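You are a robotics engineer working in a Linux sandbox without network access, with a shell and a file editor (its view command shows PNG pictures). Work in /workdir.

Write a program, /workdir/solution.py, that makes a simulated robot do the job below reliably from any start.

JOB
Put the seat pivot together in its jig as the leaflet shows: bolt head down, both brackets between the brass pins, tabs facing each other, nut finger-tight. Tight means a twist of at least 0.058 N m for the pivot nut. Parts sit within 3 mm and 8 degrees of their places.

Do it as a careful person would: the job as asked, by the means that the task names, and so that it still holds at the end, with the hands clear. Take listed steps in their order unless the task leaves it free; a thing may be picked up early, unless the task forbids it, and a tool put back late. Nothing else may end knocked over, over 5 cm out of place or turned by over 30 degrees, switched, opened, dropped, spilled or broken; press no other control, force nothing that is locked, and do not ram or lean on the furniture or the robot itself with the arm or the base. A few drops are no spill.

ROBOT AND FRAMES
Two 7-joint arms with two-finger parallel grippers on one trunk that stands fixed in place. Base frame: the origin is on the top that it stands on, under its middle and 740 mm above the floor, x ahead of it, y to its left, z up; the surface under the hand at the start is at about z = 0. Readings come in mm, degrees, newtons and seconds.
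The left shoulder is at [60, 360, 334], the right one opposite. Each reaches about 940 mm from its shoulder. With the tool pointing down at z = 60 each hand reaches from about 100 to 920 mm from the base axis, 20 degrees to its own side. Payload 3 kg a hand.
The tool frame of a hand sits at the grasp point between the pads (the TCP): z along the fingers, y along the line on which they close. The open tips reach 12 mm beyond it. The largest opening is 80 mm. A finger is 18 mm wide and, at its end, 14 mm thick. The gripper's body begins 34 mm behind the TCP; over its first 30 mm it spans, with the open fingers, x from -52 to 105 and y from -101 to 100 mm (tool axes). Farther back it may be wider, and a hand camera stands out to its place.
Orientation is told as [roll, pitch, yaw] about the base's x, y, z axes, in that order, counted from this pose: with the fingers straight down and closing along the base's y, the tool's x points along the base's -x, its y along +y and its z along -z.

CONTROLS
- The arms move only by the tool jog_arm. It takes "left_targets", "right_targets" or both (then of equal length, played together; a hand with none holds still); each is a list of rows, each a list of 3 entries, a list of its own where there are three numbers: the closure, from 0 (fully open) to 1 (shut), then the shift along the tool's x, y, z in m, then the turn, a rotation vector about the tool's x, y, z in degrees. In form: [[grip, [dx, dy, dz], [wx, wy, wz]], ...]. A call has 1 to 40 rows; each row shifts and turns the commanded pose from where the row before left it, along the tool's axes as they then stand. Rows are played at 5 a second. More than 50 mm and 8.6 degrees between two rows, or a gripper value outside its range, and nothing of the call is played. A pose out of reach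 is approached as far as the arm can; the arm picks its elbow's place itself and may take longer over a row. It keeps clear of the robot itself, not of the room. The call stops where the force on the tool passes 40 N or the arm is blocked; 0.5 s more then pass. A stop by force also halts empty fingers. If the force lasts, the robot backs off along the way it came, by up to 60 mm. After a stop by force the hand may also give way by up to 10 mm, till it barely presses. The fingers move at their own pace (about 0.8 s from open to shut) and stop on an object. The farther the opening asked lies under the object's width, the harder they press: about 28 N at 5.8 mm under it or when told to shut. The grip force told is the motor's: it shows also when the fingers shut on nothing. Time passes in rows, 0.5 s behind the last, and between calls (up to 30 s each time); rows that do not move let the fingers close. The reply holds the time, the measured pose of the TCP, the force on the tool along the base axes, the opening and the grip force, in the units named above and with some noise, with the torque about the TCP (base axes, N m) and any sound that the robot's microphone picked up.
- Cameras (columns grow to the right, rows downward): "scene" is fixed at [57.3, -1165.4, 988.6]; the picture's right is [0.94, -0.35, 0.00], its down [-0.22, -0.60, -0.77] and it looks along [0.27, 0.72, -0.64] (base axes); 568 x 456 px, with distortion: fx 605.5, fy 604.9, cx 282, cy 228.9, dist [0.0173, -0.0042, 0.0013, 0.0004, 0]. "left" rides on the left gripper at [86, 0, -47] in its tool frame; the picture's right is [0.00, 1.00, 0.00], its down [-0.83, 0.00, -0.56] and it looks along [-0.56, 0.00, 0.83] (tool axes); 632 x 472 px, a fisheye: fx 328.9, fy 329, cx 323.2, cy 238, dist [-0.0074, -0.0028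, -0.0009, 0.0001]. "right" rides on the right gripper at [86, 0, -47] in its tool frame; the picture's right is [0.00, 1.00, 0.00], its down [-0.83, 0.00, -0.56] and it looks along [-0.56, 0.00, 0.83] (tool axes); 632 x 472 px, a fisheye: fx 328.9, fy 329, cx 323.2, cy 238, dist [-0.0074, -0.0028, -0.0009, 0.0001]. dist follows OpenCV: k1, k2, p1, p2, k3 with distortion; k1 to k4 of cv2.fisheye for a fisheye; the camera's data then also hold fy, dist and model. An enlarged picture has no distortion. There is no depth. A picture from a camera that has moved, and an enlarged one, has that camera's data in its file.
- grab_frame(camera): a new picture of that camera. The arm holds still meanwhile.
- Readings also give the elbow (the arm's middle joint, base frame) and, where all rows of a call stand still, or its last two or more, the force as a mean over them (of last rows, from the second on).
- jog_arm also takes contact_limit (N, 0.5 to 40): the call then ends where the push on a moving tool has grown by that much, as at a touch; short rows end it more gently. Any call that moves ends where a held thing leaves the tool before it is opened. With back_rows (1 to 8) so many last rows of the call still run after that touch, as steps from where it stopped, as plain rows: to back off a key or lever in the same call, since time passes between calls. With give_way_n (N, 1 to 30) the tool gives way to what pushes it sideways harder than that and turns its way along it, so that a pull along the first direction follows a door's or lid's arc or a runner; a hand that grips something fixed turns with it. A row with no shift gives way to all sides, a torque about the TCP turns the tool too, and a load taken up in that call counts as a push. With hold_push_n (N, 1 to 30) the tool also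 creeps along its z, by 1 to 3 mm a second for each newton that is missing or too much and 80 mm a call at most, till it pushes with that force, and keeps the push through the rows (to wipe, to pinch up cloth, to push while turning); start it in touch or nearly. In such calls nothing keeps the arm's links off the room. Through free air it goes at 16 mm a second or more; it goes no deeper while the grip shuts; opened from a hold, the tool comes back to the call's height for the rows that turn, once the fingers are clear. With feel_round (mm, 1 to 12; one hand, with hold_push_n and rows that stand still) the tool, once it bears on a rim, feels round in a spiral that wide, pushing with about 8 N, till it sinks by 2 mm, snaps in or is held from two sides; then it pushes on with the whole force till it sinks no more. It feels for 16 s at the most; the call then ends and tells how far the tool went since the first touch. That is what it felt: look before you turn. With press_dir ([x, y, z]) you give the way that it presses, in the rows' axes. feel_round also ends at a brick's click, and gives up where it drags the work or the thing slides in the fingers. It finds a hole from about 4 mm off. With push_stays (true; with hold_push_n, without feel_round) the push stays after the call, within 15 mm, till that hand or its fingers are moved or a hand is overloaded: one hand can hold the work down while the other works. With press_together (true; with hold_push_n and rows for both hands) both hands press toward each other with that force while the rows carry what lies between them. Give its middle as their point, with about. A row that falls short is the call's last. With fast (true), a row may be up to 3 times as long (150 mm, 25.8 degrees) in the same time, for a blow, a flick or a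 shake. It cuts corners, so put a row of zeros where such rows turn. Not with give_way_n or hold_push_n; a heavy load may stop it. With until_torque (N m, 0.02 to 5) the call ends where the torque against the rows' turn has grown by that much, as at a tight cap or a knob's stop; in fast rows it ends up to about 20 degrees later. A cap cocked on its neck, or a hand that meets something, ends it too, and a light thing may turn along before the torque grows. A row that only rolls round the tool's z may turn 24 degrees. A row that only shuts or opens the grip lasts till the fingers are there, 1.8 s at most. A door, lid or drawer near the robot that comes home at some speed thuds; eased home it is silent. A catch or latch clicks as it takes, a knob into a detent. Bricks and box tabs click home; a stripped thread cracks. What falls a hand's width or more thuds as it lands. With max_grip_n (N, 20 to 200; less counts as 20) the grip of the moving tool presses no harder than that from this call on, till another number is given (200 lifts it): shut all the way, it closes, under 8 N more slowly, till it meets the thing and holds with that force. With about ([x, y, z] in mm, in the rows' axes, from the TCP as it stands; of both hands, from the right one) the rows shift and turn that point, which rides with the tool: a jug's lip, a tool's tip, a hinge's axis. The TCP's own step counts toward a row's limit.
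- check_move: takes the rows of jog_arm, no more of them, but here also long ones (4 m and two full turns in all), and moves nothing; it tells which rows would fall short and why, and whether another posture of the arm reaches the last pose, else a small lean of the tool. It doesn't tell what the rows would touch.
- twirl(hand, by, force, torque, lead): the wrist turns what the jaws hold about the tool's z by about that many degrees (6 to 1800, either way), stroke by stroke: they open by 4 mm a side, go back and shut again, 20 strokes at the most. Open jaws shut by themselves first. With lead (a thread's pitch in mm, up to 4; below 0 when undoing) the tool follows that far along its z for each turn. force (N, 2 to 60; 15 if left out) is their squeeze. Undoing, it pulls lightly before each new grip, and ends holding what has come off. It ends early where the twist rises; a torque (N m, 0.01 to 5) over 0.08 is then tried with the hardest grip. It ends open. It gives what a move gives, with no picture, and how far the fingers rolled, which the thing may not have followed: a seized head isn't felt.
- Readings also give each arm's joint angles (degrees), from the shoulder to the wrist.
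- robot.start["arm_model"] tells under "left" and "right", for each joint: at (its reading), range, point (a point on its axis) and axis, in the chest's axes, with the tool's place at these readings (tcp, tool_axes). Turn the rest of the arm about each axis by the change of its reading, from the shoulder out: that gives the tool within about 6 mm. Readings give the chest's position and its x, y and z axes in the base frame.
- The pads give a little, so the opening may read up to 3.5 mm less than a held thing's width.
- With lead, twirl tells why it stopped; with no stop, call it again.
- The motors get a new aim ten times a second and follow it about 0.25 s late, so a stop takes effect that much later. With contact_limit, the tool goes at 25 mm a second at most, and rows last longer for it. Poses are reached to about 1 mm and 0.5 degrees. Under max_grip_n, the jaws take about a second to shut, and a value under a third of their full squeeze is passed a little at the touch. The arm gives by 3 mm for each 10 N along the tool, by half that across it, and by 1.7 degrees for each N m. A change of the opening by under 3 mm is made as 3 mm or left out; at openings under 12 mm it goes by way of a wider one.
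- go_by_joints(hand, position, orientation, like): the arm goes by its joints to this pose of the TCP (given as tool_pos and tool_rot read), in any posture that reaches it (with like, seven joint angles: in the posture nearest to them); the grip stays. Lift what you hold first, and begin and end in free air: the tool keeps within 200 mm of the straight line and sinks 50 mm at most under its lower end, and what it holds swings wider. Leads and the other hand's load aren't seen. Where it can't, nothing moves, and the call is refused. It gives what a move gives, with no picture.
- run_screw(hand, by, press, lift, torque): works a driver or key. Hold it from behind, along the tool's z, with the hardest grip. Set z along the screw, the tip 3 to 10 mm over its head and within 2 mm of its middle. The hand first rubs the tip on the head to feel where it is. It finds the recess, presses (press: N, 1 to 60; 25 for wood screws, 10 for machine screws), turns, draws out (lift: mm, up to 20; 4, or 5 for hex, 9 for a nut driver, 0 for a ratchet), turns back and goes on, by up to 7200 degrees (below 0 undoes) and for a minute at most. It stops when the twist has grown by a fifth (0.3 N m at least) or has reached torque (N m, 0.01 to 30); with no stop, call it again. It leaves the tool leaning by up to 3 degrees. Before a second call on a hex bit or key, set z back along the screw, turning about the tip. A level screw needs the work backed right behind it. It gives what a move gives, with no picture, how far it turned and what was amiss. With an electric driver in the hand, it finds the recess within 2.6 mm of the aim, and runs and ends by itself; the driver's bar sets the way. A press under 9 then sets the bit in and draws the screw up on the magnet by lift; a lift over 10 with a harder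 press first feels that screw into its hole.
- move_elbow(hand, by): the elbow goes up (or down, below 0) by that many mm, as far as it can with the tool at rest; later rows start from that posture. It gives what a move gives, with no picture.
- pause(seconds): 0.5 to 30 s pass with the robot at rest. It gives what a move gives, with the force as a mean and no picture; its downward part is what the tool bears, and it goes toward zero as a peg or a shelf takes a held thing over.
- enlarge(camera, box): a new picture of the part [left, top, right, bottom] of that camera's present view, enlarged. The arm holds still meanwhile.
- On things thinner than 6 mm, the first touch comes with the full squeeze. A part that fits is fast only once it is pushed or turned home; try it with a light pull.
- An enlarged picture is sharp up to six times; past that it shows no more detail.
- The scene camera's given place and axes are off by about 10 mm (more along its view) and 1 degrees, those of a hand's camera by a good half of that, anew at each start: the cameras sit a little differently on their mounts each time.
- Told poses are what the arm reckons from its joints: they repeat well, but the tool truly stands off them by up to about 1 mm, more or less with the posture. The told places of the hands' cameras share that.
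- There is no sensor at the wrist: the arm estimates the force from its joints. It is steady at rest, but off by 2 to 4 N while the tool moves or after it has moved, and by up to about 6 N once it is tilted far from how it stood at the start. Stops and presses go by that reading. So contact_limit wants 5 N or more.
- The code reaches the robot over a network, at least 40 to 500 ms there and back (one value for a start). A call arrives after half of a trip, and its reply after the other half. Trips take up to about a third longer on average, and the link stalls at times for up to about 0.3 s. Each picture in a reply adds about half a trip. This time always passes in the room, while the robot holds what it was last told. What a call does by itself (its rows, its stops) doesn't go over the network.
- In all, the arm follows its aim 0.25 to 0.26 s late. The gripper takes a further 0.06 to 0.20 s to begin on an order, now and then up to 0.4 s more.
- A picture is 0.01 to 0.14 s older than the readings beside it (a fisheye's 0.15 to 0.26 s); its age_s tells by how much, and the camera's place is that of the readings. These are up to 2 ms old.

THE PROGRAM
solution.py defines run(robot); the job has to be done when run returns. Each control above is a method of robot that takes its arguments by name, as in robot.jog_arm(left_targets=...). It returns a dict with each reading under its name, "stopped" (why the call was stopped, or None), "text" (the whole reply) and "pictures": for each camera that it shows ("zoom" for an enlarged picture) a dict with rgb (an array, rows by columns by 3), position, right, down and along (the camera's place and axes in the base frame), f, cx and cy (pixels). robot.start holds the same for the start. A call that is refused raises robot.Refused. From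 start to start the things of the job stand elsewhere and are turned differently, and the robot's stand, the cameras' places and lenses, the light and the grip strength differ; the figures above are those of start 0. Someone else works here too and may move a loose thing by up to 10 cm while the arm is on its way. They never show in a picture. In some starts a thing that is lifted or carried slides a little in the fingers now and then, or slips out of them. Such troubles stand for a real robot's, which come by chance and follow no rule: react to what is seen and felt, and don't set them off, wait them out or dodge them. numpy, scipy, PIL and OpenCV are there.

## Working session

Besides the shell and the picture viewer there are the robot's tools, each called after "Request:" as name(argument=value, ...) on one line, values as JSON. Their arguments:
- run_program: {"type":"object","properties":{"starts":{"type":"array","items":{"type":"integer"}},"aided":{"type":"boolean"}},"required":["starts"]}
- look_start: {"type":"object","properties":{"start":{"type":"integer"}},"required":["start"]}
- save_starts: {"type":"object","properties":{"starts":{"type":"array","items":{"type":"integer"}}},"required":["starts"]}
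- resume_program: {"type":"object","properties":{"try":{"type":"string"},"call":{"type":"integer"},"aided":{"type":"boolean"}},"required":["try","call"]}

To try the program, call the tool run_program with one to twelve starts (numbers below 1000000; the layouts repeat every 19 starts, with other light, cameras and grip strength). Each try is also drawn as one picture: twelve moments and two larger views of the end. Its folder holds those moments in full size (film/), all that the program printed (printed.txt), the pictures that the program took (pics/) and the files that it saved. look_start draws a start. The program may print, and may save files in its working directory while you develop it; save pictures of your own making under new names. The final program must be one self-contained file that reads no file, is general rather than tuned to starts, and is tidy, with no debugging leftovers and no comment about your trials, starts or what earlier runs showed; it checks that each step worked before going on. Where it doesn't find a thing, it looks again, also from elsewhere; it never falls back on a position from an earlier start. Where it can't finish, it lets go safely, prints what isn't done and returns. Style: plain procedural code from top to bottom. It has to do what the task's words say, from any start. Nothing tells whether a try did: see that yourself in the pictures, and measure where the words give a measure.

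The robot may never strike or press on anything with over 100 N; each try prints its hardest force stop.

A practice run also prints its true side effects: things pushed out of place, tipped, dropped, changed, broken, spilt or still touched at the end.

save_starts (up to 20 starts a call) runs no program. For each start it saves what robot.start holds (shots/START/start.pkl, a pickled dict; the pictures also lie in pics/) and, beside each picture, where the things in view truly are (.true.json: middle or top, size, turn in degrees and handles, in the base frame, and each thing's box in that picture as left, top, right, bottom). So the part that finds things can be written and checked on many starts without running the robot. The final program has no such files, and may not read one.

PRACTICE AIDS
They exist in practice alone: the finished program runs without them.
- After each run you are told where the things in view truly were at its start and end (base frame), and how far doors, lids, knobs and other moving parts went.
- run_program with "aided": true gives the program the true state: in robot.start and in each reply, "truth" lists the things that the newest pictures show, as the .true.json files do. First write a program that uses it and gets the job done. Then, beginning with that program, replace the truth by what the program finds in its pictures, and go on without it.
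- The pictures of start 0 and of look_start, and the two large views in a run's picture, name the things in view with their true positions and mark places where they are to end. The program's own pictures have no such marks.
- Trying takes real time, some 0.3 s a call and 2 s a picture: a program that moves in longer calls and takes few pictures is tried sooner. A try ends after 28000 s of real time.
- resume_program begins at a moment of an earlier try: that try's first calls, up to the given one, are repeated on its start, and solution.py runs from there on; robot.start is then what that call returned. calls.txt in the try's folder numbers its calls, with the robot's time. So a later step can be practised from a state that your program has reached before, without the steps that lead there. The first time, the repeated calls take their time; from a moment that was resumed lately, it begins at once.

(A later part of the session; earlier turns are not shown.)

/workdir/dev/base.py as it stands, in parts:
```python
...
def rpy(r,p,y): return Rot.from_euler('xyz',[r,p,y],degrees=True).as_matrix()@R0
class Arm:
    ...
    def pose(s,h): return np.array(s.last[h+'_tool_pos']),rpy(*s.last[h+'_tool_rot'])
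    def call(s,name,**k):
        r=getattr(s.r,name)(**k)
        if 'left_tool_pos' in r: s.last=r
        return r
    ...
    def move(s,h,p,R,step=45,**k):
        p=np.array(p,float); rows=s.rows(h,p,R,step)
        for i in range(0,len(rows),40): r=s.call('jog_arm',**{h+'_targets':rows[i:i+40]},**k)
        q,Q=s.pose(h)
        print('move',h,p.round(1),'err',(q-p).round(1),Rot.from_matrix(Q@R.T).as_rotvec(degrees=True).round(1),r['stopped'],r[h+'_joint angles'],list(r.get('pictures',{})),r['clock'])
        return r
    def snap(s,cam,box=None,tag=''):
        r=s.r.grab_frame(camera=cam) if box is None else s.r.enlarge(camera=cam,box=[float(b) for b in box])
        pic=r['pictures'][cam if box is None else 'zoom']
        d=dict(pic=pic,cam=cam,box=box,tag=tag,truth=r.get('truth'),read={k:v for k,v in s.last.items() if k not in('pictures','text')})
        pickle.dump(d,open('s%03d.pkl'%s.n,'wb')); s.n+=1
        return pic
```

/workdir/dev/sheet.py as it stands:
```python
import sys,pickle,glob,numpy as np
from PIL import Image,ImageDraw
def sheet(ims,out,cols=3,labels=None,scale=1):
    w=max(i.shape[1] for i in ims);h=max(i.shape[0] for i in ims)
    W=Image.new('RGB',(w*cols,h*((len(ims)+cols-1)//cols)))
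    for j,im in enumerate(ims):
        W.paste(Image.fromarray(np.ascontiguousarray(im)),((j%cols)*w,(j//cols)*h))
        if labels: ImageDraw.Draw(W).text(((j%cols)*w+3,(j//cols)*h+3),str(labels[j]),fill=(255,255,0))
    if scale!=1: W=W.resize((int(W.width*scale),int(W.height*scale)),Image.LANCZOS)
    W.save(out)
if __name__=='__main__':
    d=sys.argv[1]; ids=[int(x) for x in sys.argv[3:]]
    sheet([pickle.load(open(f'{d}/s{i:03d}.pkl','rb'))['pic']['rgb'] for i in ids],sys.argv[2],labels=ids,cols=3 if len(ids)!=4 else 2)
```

View /workdir/v/a.png

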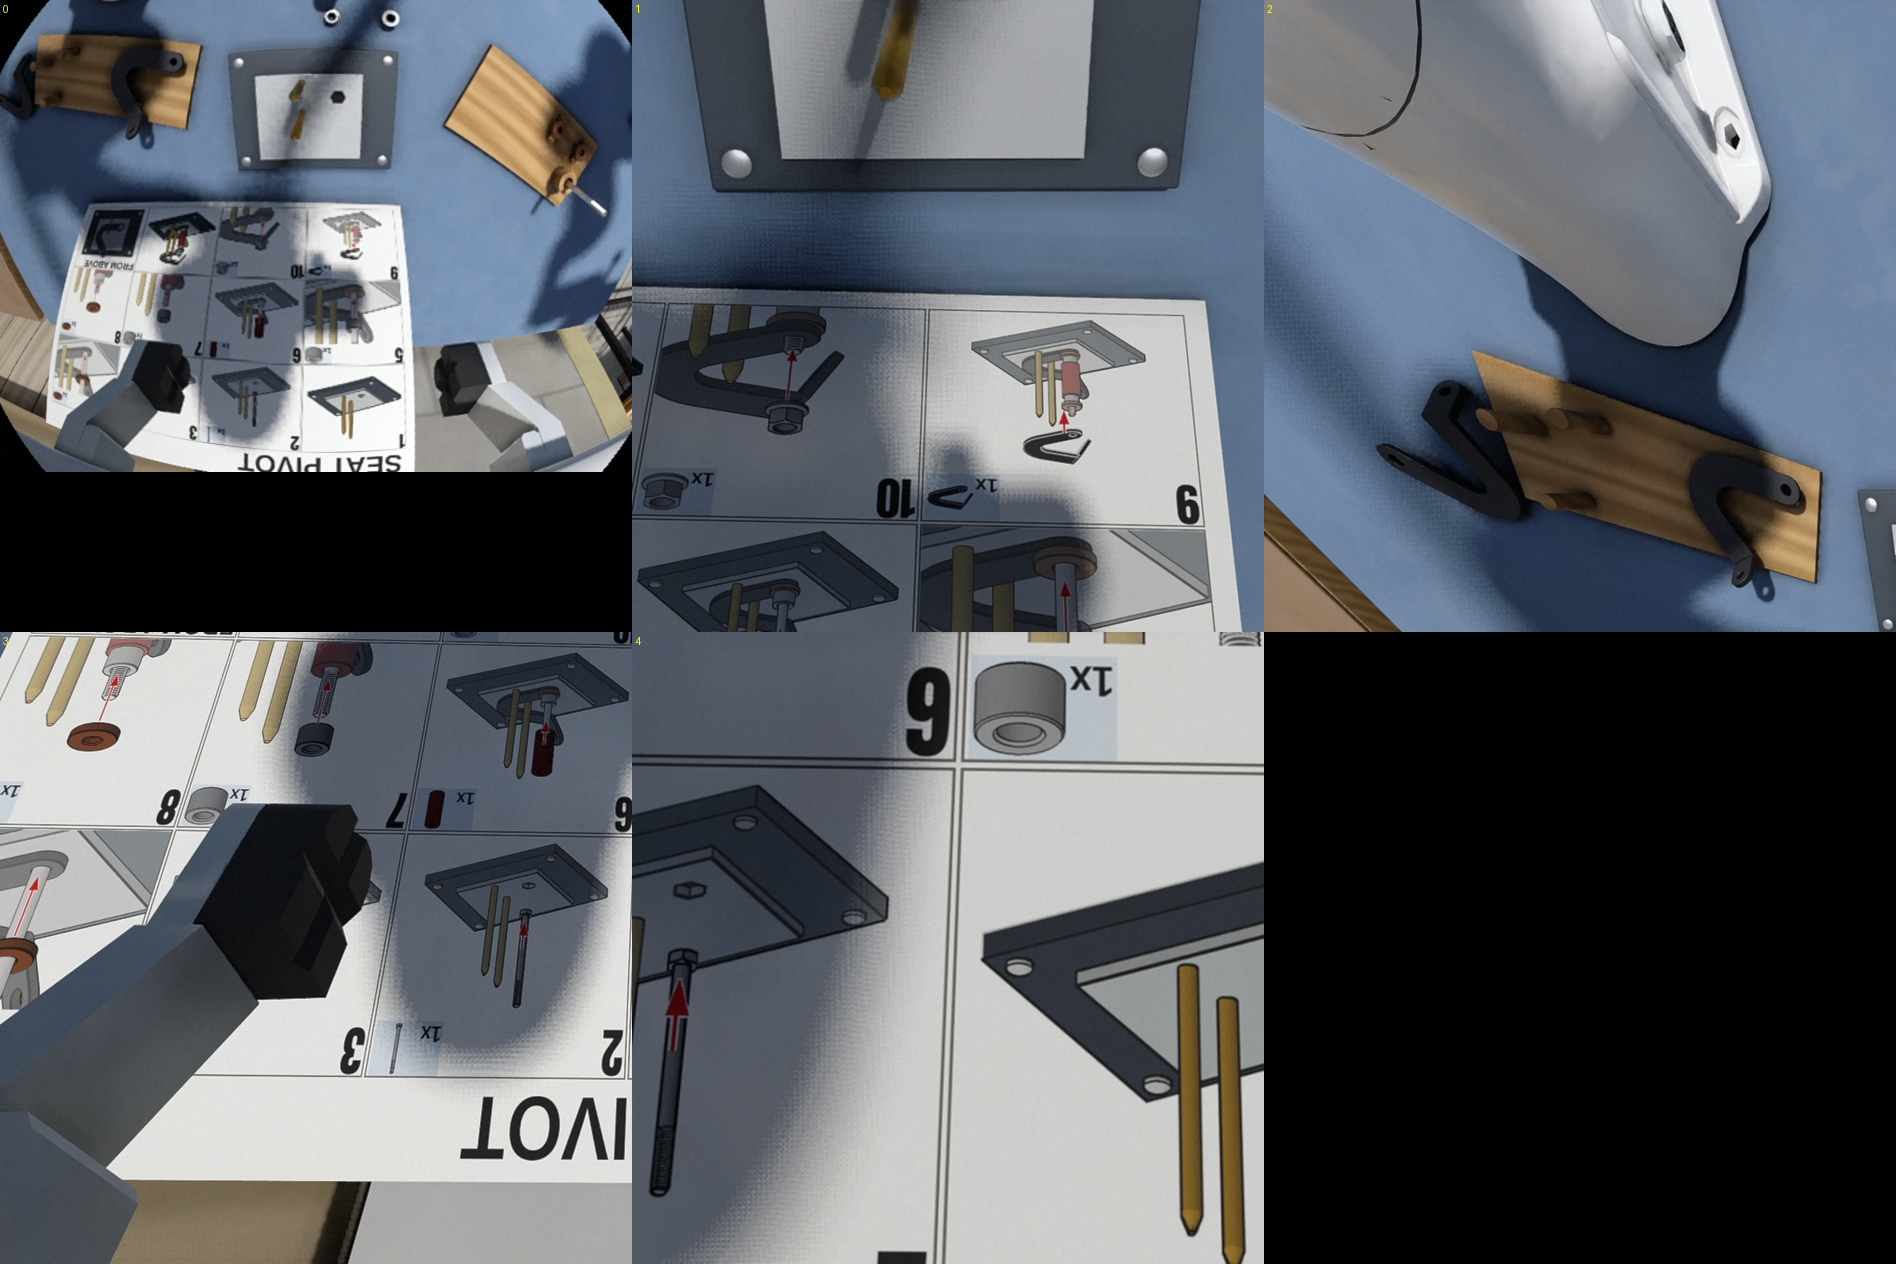

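View /workdir/v/b.png

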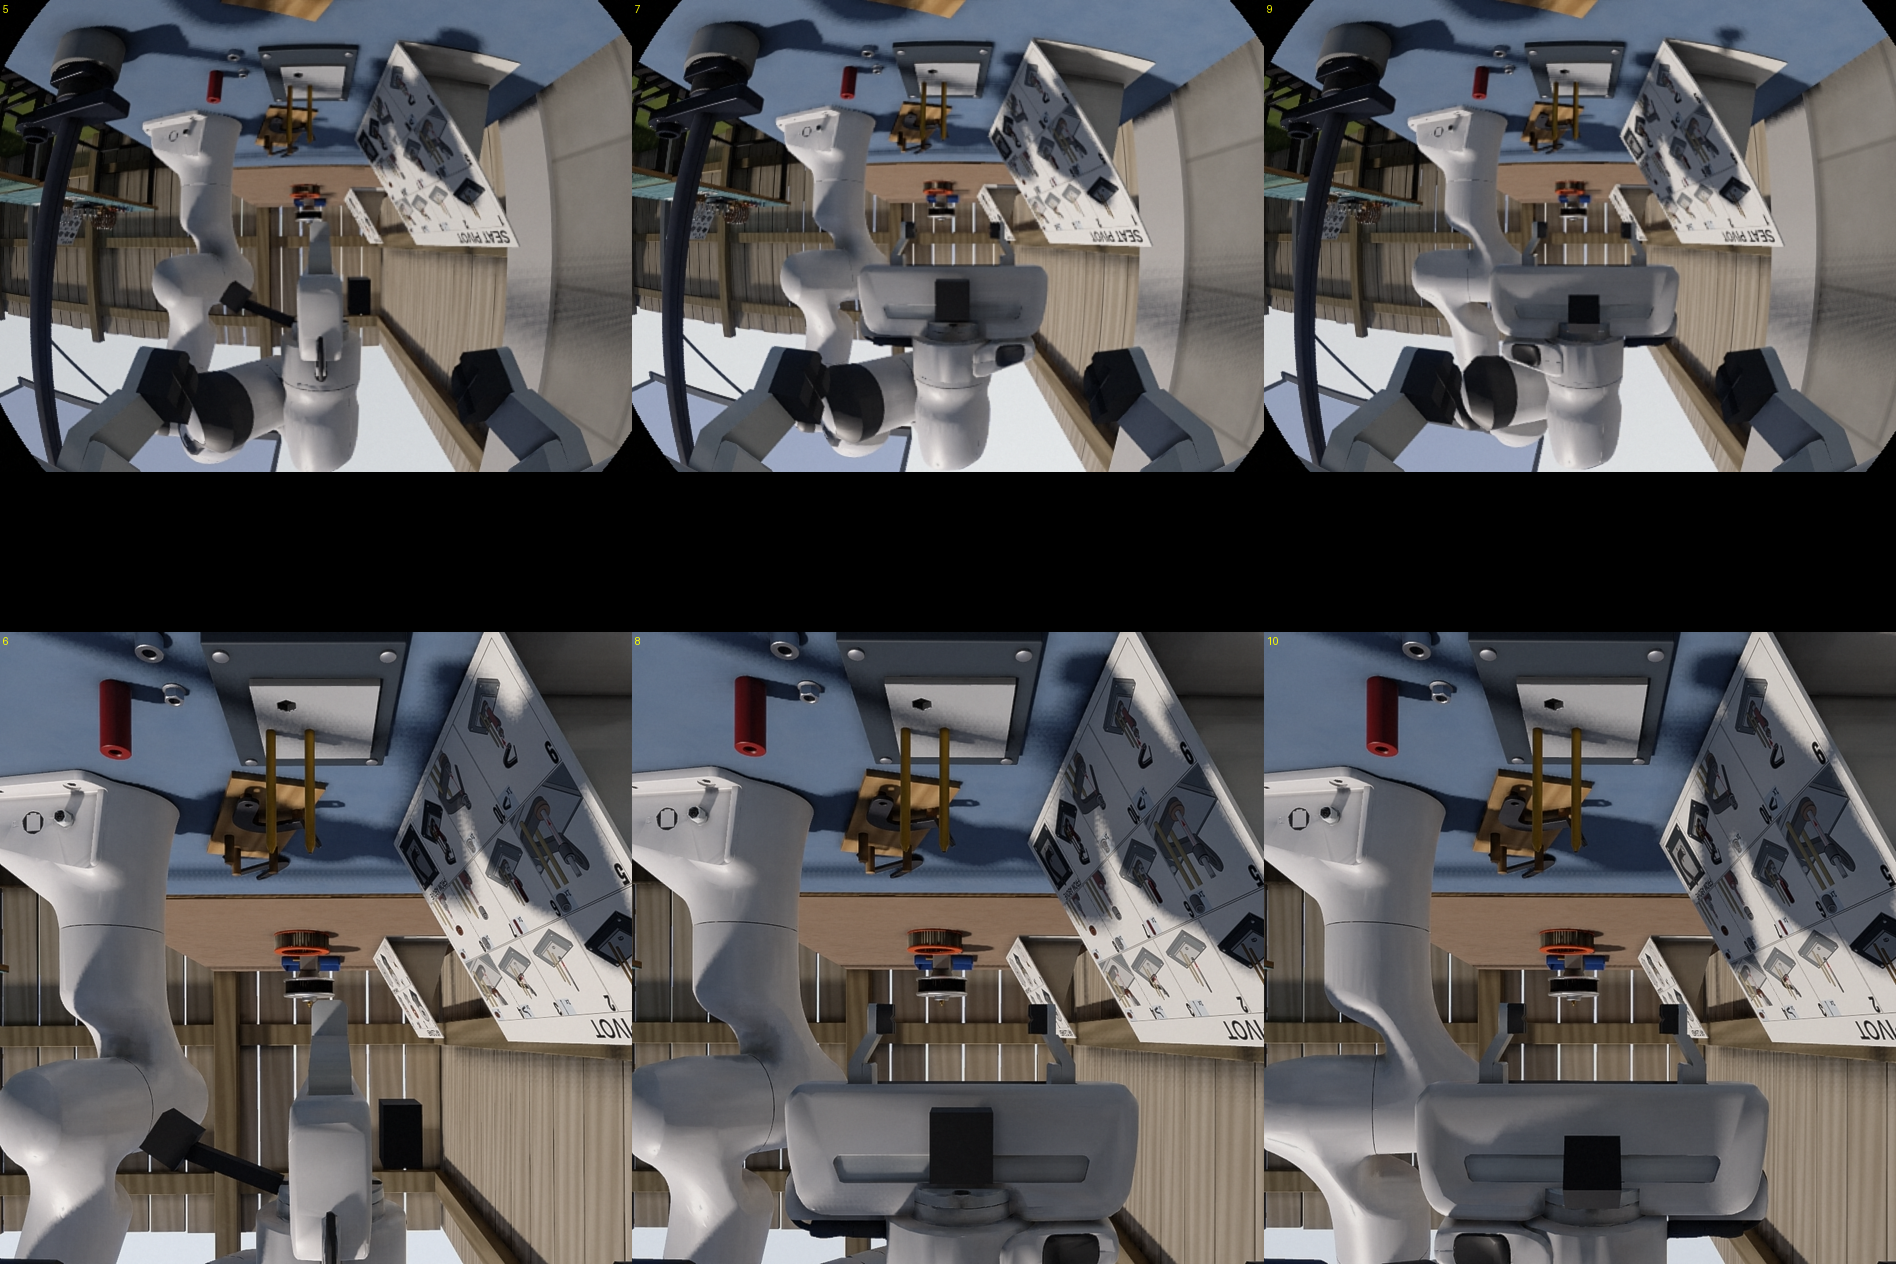

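```bash
cd /workdir; cat >> dev/base.py <<'E'
CAMP=np.array([86,0,-47.]); 
def fish(pic,X):
    Q=np.array([pic['right'],pic['down'],pic['along']]); c=(np.atleast_2d(X)-pic['position'])@Q.T
    if 'dist' not in pic: return np.c_[pic['f']*c[:,0]/c[:,2]+pic['cx'],pic['f']*c[:,1]/c[:,2]+pic['cy']]
    r=np.hypot(c[:,0],c[:,1])+1e-9; th=np.arctan2(r,c[:,2]); k=pic['dist']
    td=th*(1+k[0]*th**2+k[1]*th**4+k[2]*th**6+k[3]*th**8)
    return np.c_[pic['f']*td*c[:,0]/r+pic['cx'],pic['fy']*td*c[:,1]/r+pic['cy']]
def zoom_at(a,h,P,rad,tag=''):
    p,R=a.pose(h); pic=dict(a.r.start['pictures'][h]); p0=np.array(a.r.start[h+'_tool_pos']);Rs=rpy(*a.r.start[h+'_tool_rot'])
    pic['position']=p+R@Rs.T@(pic['position']-p0)
    for k in('right','down','along'): pic[k]=R@Rs.T@pic[k]
    P=np.array(P,float); u=fish(pic,P)[0]; s=rad/np.linalg.norm(P-pic['position'])*pic['f']
    H,W=pic['rgb'].shape[:2]
    box=[max(0,u[0]-s),max(0,u[1]-s),min(W,u[0]+s),min(H,u[1]+s)]
    return a.snap(h,box,tag)
def view(a,h,P,yaw,height,ahead,pitch=0):
    R=rpy(0,pitch,yaw); c=np.array(P,float)+[0,0,height]-ahead*np.array([np.cos(np.radians(yaw)),np.sin(np.radians(yaw)),0])
    return a.move(h,c-R@CAMP,R)
E
cat dev/base.py > solution.py; cat >> solution.py <<'E'
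def run(robot):
    a=Arm(robot); h='right'
    a.move('left',[350,560,350],rpy(0,0,0))
    J=[305,-145,15]
    for yaw,H,ah in [(0,340,60),(0,220,80),(60,260,80),(120,340,60),(-60,260,80),(-110,340,60),(0,190,40)]:
        view(a,h,J,yaw,H,ah); a.call('pause',seconds=0.7); zoom_at(a,h,J,105,'jig')
    # settle test
    for d in ([0,0,0],[0.3,0,0],[0.3,0,0],[0,0.3,0],[0,0.3,0],[0,0,0.3],[-1,0,0],[0,-1,0],[0,0,-1],[5,0,0],[-5,0,0],[0,0,0],[0,0,0]):
        r=a.call('jog_arm',right_targets=[[0,(np.array(d)/1000).tolist(),[0,0,0]]]); s=[r['right_tool_pos'],r['right_tool_rot']]
        r=a.call('pause',seconds=0.5); s+=[r['right_tool_pos']]
        r=a.call('pause',seconds=1.5); s+=[r['right_tool_pos'],r['right_tool_rot'],r['right_wrist_force']]
        print(d,s)
    for yaw,H,ah in [(0,200,170),(-70,200,170)]:
        view(a,h,J,yaw,H,ah); a.call('pause',seconds=0.7); zoom_at(a,h,[305,-150,50],75,'jig')
    B=[250,-337,28]
    for yaw,H,ah in [(-60,200,40),(-100,170,90),(-20,230,60),(-130,130,130)]:
        view(a,h,B,yaw,H,ah); a.call('pause',seconds=0.7); zoom_at(a,h,B,70,'lower')
    B=[189,-561,15]
    for yaw,H,ah in [(-90,200,40),(-130,150,90),(-50,200,60)]:
        view(a,h,B,yaw,H,ah); a.call('pause',seconds=0.7); zoom_at(a,h,B,70,'upper')
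    a.move(h,[300,-400,300],rpy(0,0,-30))
    for yaw,H,ah in [(0,200,40),(0,140,90),(80,170,60)]:
        view(a,h,[175,-115,5],yaw,H,ah); a.call('pause',seconds=0.7)
        zoom_at(a,h,[187,-136,5],16,'nut');zoom_at(a,h,[186,-79,5],16,'spacer');zoom_at(a,h,[144,-134,30],32,'tube')
    a.move(h,[300,-500,300],rpy(0,0,0)); h='left'
    for yaw,H,ah in [(0,230,50),(-70,200,120),(60,200,100)]:
        view(a,h,[320,170,15],yaw,H,ah); a.call('pause',seconds=0.7)
        zoom_at(a,h,[345,169,60],55,'bolt');zoom_at(a,h,[303,189,18],24,'washer');zoom_at(a,h,[345,169,104],16,'tip')
E
```

```text
(no output)
```

Request:
run_program(starts=[1])

```text
start 1: the program ran to its end; ended at 130 s after 120 calls; force stops 0; side effects: none; picture: runs/004_start1/film.png
truly, at the start (base frame, mm): pivot bolt middle [345.0, 169.0, 58.0], turned -116.0 degrees; lower hinge bracket middle [246.0, -337.0, 36.0], turned -107.0 degrees; leather pivot washer middle [303.0, 189.0, 18.0], turned -116.0 degrees; pivot spacer middle [241.0, 311.0, 6.0], turned 7.0 degrees; pivot tube middle [144.0, -134.0, 24.0], turned -67.0 degrees; pivot spacer middle [186.0, -79.0, 6.0], turned -89.0 degrees; leather pivot washer middle [280.0, 140.0, 18.0], turned -116.0 degrees; upper hinge bracket middle [189.0, -561.0, 4.0], turned 49.0 degrees; pivot nut middle [187.0, -136.0, 5.0], turned 7.0 degrees; leaflet middle [487.0, -266.0, 133.0], turned -92.0 degrees; hardware board middle [294.0, 110.0, 15.0], turned -116.0 degrees
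truly, at the end (base frame, mm): pivot bolt middle [345.0, 169.0, 58.0], turned -116.0 degrees; lower hinge bracket middle [246.0, -337.0, 36.0], turned -107.0 degrees; leather pivot washer middle [303.0, 189.0, 18.0], turned -116.0 degrees; pivot spacer middle [241.0, 311.0, 6.0], turned 7.0 degrees; pivot tube middle [144.0, -134.0, 24.0], turned -67.0 degrees; pivot spacer middle [186.0, -79.0, 6.0], turned -89.0 degrees; leather pivot washer middle [280.0, 140.0, 18.0], turned -116.0 degrees; upper hinge bracket middle [189.0, -561.0, 4.0], turned 49.0 degrees; pivot nut middle [187.0, -136.0, 5.0], turned 7.0 degrees; hardware board middle [294.0, 110.0, 15.0], turned -116.0 degrees; bracket rest middle [216.0, -400.0, 21.0], turned -107.0 degrees; leaflet middle [487.0, -266.0, 133.0], turned -92.0 degrees
.5]]
[0, 0, 0] [[350.3, -146.4, 158.3], [0.1, 0.3, -0.2], [350.3, -146.4, 158.3], [350.3, -146.4, 158.3], [0.1, 0.3, -0.2], [-0.1, -2.5, 0.6]]
[0, 0, 0] [[350.3, -146.4, 158.3], [0.1, 0.3, -0.2], [350.3, -146.4, 158.3], [350.3, -146.4, 158.3], [0.1, 0.3, -0.2], [0.0, -2.4, 0.4]]
move right [ 221. -145.  168.] err [ 0.3 -0.2 -0.2] [ 0.1 -0.3 -0.2] None [6.1, -57.1, 65.5, 174.0, 62.2, 59.4, 12.7] [] 82.3
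move right [276.3 -66.1 168. ] err [-0.7  0.5 -0.3] [-0.6  0.1 -0.2] None [-19.3, -56.7, 81.0, 155.8, 66.8, 63.7, 78.0] [] 86.0
move right [ 273.  -376.8  181. ] err [  3.6 145.2  -6. ] [ 0.  -0.1 -4.6] None [-26.0, -98.8, 78.9, 174.0, 79.9, 99.9, 44.5] [] 89.2
move right [ 250.7 -333.1  151. ] err [26.  99.9 24. ] [-0.2  0.5 34.5] None [-26.7, -98.6, 78.7, 173.7, 79.3, 100.0, 45.0] [] 91.3
move right [ 274.4 -345.9  211. ] err [  3.4 108.7 -34. ] [ -0.4   0.2 -43.5] None [-27.4, -98.3, 78.1, 173.8, 78.7, 99.8, 42.2] [] 93.4
move right [ 278.3 -303.3  111. ] err [ 0.9 63.2 62.1] [-0.   0.5 62.8] None [-28.0, -98.8, 79.3, 174.0, 79.8, 100.2, 45.1] [] 95.5
move right [ 189. -607.  168.] err [ 90.7 364.7   5. ] [-0.2  0.5 22.9] None [-28.4, -98.7, 79.2, 174.1, 79.7, 100.1, 44.6] [] 97.6
move right [ 191.6 -557.9  118. ] err [ 88.7 313.6  55. ] [-0.   1.3 62.3] None [-29.3, -98.4, 79.1, 173.6, 79.0, 100.3, 44.5] [] 99.7
move right [ 205.7 -580.9  168. ] err [ 75.  334.6   5.8] [ -0.8   0.9 -17.7] None [-29.7, -98.4, 78.8, 173.7, 78.7, 100.3, 44.1] [] 101.8
move right [ 300. -400.  300.] err [ -15.3  129.  -105.2] [ -0.8   0.7 -31.6] None [-34.9, -98.7, 72.9, 173.8, 72.9, 101.0, 32.5] [] 104.0
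move right [ 221. -115.  158.] err [ 0.2  0.8 -0.1] [0.1 0.3 0.1] None [-6.5, -79.3, 80.7, 167.5, 78.8, 81.8, 5.9] [] 106.3
move right [ 171. -115.   98.] err [-0.1 -1.1 -0.4] [ 0.1 -0.2 -0.2] None [5.8, -77.8, 95.0, 171.8, 93.2, 77.0, 14.4] [] 108.8
move right [179.5 -89.4 128. ] err [-0.4  0.4 -0.4] [-0.2 -0.1  0.1] None [1.6, -78.8, 88.0, 167.1, 85.3, 79.5, -65.3] [] 113.1
move right [ 300. -500.  300.] err [-103.7  356.5 -148.3] [-0.3  0.3 69.3] None [1.1, -98.7, 85.4, 173.7, 86.0, 99.3, -62.0] [] 116.1
move left [356. 170. 198.] err [-0.2  0.  -0.1] [0.3 0.  0.1] None [16.4, -21.8, 18.4, 163.1, 10.6, 38.4, 25.3] [] 118.7
move left [308.4 201.9 168. ] err [0.7 0.1 0.4] [-0.2  0.   0.1] None [14.4, -28.8, 23.9, 173.7, 20.5, 34.6, -51.3] [] 122.8
move left [313.  157.9 168. ] err [-0.8  0.2  1.1] [ 0.3  0.2 -0.1] None [-7.5, -32.1, 55.8, 166.6, 41.7, 41.2, 69.7] [] 128.2
```

```bash
cd /workdir; sed -n 2,22p runs/004_start1/printed.txt | cut -c1-200; python3 dev/sheet.py runs/004_start1 v/a.png 1 2 6 7 8 9;  python3 dev/sheet.py runs/004_start1 v/b.png 19 20 21 28 29 30
```

```text
move right [ 331. -145.  308.] err [0.5 0.6 0.5] [0. 0. 0.] None [22.7, -36.1, 15.1, 155.4, 10.2, 60.2, 30.0] [] 4.7
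move right [ 311. -145.  188.] err [-0.1 -0.1  0.6] [0. 0. 0.] None [24.1, -24.7, 19.5, 167.1, 13.3, 37.1, 31.2] [] 7.2
move right [ 308.  -139.8  228. ] err [ 0.3 -0.2 -0.4] [ 0.3 -0.1  0.2] None [35.3, -30.1, 7.0, 165.1, 5.1, 44.6, -22.4] [] 10.7
move right [ 292.  -122.5  308. ] err [-0.1  0.9  0.7] [0.  0.  0.1] None [48.8, -38.2, -2.9, 157.7, -2.1, 60.4, -72.6] [] 14.4
move right [ 308.  -150.2  228. ] err [ 0.4 -1.2 -0.4] [-0.3 -0.1  0.1] None [10.8, -35.9, 33.2, 165.1, 24.8, 49.0, 81.7] [] 20.9
move right [ 296.1 -169.4  308. ] err [0.2 0.2 0.4] [ 0.1  0.1 -0.1] None [-6.2, -58.2, 41.1, 159.4, 35.5, 74.6, 117.8] [] 24.2
move right [ 351. -145.  158.] err [-0.6 -0.6  0. ] [ 0.1  0.2 -0. ] None [-1.3, -15.6, 42.1, 162.4, 20.8, 31.0, 21.7] [] 28.9
[0, 0, 0] [[350.4, -145.6, 158.2], [0.1, 0.3, -0.2], [350.4, -145.6, 158.2], [350.4, -145.6, 158.2], [0.1, 0.3, -0.2], [1.2, -1.3, 1.6]]
[0.3, 0, 0] [[350.4, -145.6, 158.2], [0.1, 0.3, -0.2], [350.4, -145.6, 158.2], [350.4, -145.6, 158.2], [0.1, 0.3, -0.2], [1.2, -1.3, 1.6]]
[0.3, 0, 0] [[349.9, -146.2, 158.2], [0.1, 0.3, -0.2], [349.9, -146.1, 158.2], [349.9, -146.1, 158.2], [0.1, 0.3, -0.2], [1.5, -1.6, 0.7]]
[0, 0.3, 0] [[349.9, -146.1, 158.2], [0.1, 0.3, -0.2], [349.9, -146.1, 158.2], [349.9, -146.1, 158.2], [0.1, 0.3, -0.2], [1.4, -1.6, 0.7]]
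[0, 0.3, 0] [[349.9, -145.1, 158.2], [0.1, 0.3, -0.2], [349.9, -145.2, 158.2], [349.9, -145.2, 158.2], [0.1, 0.3, -0.2], [0.8, -1.9, 0.5]]
[0, 0, 0.3] [[349.9, -145.2, 158.2], [0.1, 0.3, -0.2], [349.9, -145.2, 158.2], [349.9, -145.2, 158.2], [0.1, 0.3, -0.2], [0.8, -1.8, 0.5]]
[-1, 0, 0] [[349.9, -145.2, 158.2], [0.1, 0.3, -0.2], [349.9, -145.2, 158.2], [349.9, -145.2, 158.2], [0.1, 0.3, -0.2], [0.9, -1.9, 0.6]]
[0, -1, 0] [[350.3, -146.2, 157.6], [0.1, 0.3, -0.2], [350.3, -146.2, 157.6], [350.2, -146.2, 157.6], [0.1, 0.3, -0.2], [0.2, -1.4, 1.3]]
[0, 0, -1] [[350.5, -146.3, 158.6], [0.1, 0.3, -0.2], [350.4, -146.3, 158.5], [350.5, -146.3, 158.5], [0.1, 0.3, -0.2], [0.4, -1.8, 1.6]]
[5, 0, 0] [[345.6, -146.8, 158.2], [0.0, 0.3, -0.2], [345.8, -146.6, 158.3], [345.8, -146.6, 158.3], [0.1, 0.3, -0.2], [1.4, -1.6, 0.1]]
[-5, 0, 0] [[350.5, -146.3, 158.4], [0.1, 0.3, -0.2], [350.3, -146.5, 158.3], [350.3, -146.4, 158.3], [0.1, 0.3, -0.2], [0.0, -2.4, 0.5]]
[0, 0, 0] [[350.3, -146.4, 158.3], [0.1, 0.3, -0.2], [350.3, -146.4, 158.3], [350.3, -146.4, 158.3], [0.1, 0.3, -0.2], [-0.1, -2.5, 0.6]]
[0, 0, 0] [[350.3, -146.4, 158.3], [0.1, 0.3, -0.2], [350.3, -146.4, 158.3], [350.3, -146.4, 158.3], [0.1, 0.3, -0.2], [0.0, -2.4, 0.4]]
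move right [ 221. -145.  168.] err [ 0.3 -0.2 -0.2] [ 0.1 -0.3 -0.2] None [6.1, -57.1, 65.5, 174.0, 62.2, 59.4, 12.7] [] 82.3
```

View /workdir/v/a.png

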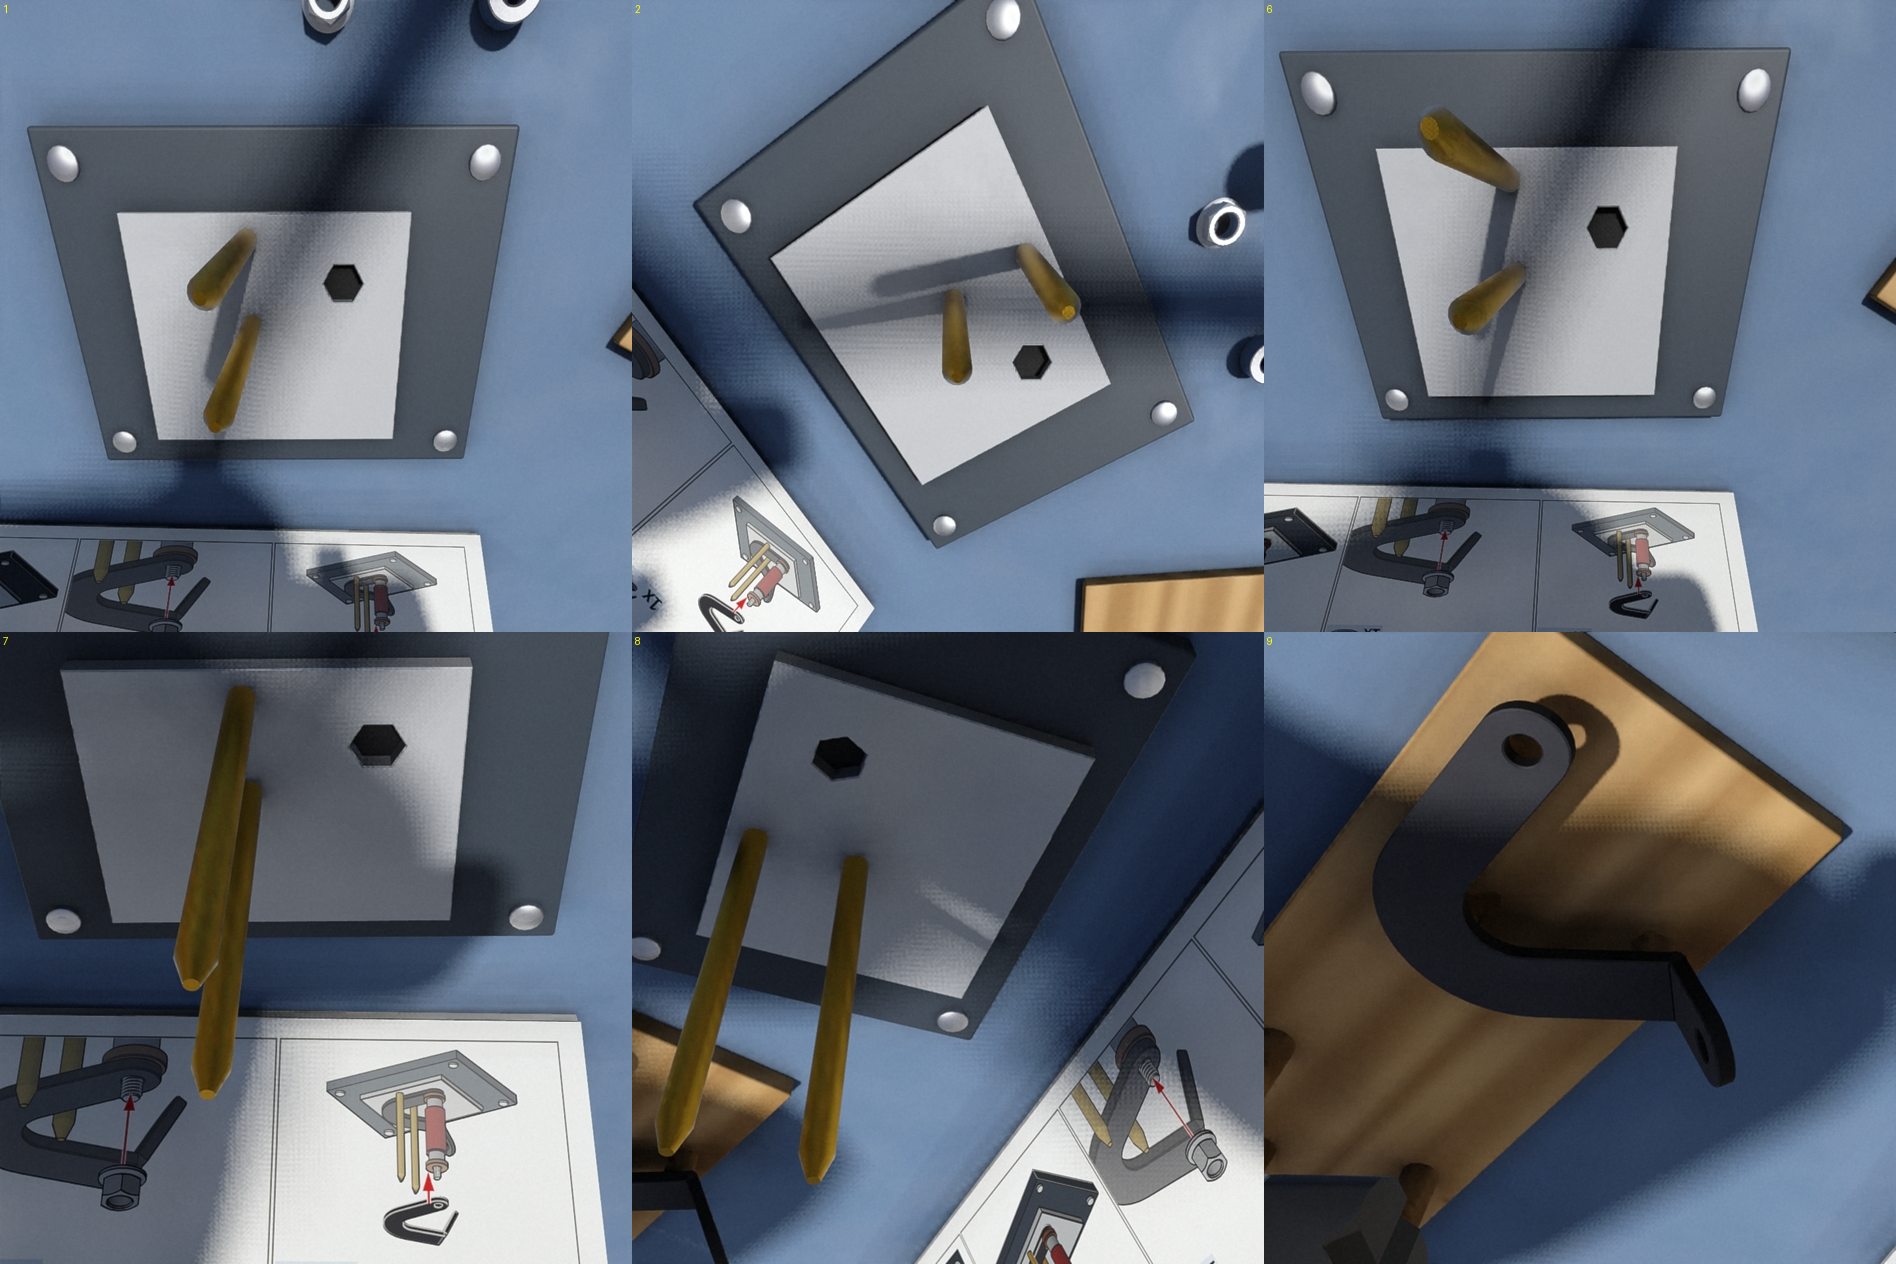

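View /workdir/v/b.png

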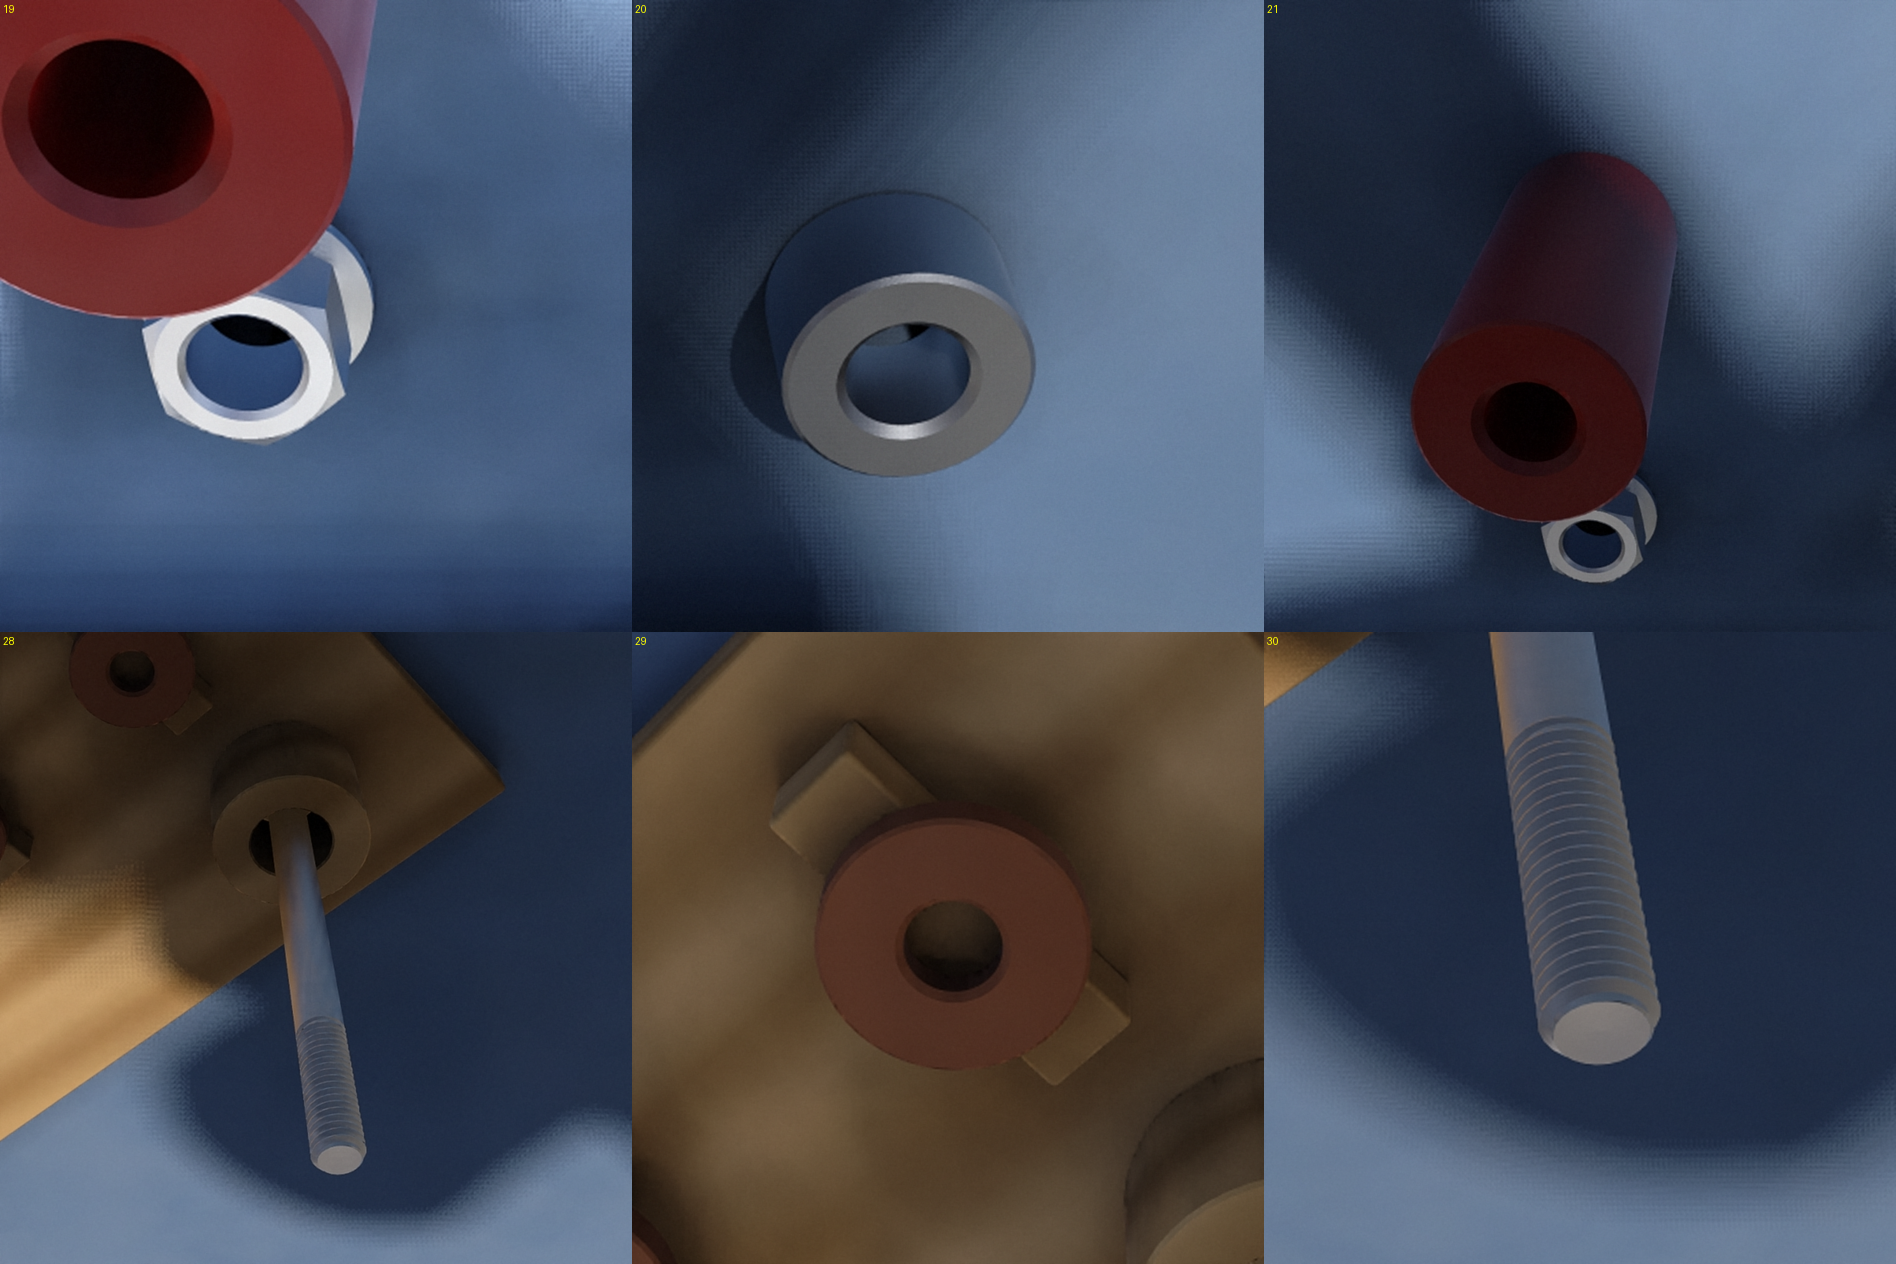

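```bash
cd /workdir
cat > dev/tri.py <<'E'
import pickle,numpy as np
def L(i,run='004_start1'): return pickle.load(open(f'/workdir/runs/{run}/s{i:03d}.pkl','rb'))['pic']
def ray(p,u):
    d=p['right']*(u[0]-p['cx'])/p['f']+p['down']*(u[1]-p['cy'])/p['f']+p['along']; return p['position'],d/np.linalg.norm(d)
def tri(obs):
    A=np.zeros((3,3));b=np.zeros(3)
    for i,u in obs:
        c,d=ray(L(i),u);M=np.eye(3)-np.outer(d,d);A+=M;b+=M@c
    return np.linalg.solve(A,b).round(1)
def onz(i,u,z):
    c,d=ray(L(i),u); return (c+d*(z-c[2])/d[2]).round(1)
if __name__=='__main__':
    print('hex',tri([(1,(343,283)),(2,(400,362)),(6,(343,227)),(7,(378,113)),(8,(207,127))]))
    for n,o in dict(w1=[(1,(411,212)),(2,(478,383)),(6,(413,146)),(7,(471,36))],w2=[(1,(117,213)),(2,(356,106)),(6,(112,149)),(7,(62,39))],
      w3=[(1,(159,439)),(2,(138,258)),(6,(165,395)),(7,(113,290))],w4=[(1,(392,438)),(2,(290,484)),(6,(390,395)),(7,(450,287))],
      d1=[(1,(519,126)),(2,(561,419)),(6,(526,48))],d2=[(1,(28,127)),(6,(16,52))],d3=[(1,(108,458)),(2,(62,204)),(6,(118,418))],d4=[(1,(464,457)),(2,(305,546)),(6,(457,416))],
      r1=[(1,(485,162)),(2,(532,413)),(6,(490,90))],r3=[(1,(124,441)),(2,(104,215)),(6,(132,400))],
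      p1=[(1,(201,300)),(2,(437,312)),(6,(166,129)),(7,(192,353)),(8,(35,520))],p2=[(1,(217,425)),(2,(325,377)),(6,(201,322)),(7,(207,462)),(8,(183,547))]).items(): print(n,tri(o))
    for n,u in dict(hole=(258,117),a=(221,78),b=(310,130),c=(125,200),d=(205,255),e=(109,255),f=(199,280),g=(255,319),h=(255,387),i=(410,328),j=(409,389),k=(170,355)).items(): print(n,onz(9,u,24))
E
python3 dev/tri.py
```

```text
hex [ 269.4 -133.7   18.3]
w1 [ 246.5 -110.2   18.4]
w2 [ 246.6 -215.5   19.1]
w3 [ 336.3 -215.6   19.7]
w4 [ 336.9 -109.6   18.3]
d1 [221.9 -76.7  16.8]
d2 [ 219.9 -243.5   11.9]
d3 [ 349.7 -242.9   14.7]
d4 [352.4 -71.7   6.6]
r1 [232.  -86.7  19.1]
r3 [ 338.9 -232.3   17.5]
p1 [ 253.5 -169.8  115.1]
p2 [ 284.3 -169.6  114.9]
hole [ 214.8 -298.7   24. ]
a [ 205.  -292.3   24. ]
b [ 226.3 -297.1   24. ]
c [ 191.8 -335.1   24. ]
d [ 212.7 -343.7   24. ]
e [ 191.3 -353.9   24. ]
f [ 213.  -352.4   24. ]
g [ 228.9 -359.4   24. ]
h [ 234.9 -383.9   24. ]
i [ 266.1 -345.2   24. ]
j [ 273.  -366.7   24. ]
k [ 211.7 -381.7   24. ]
```

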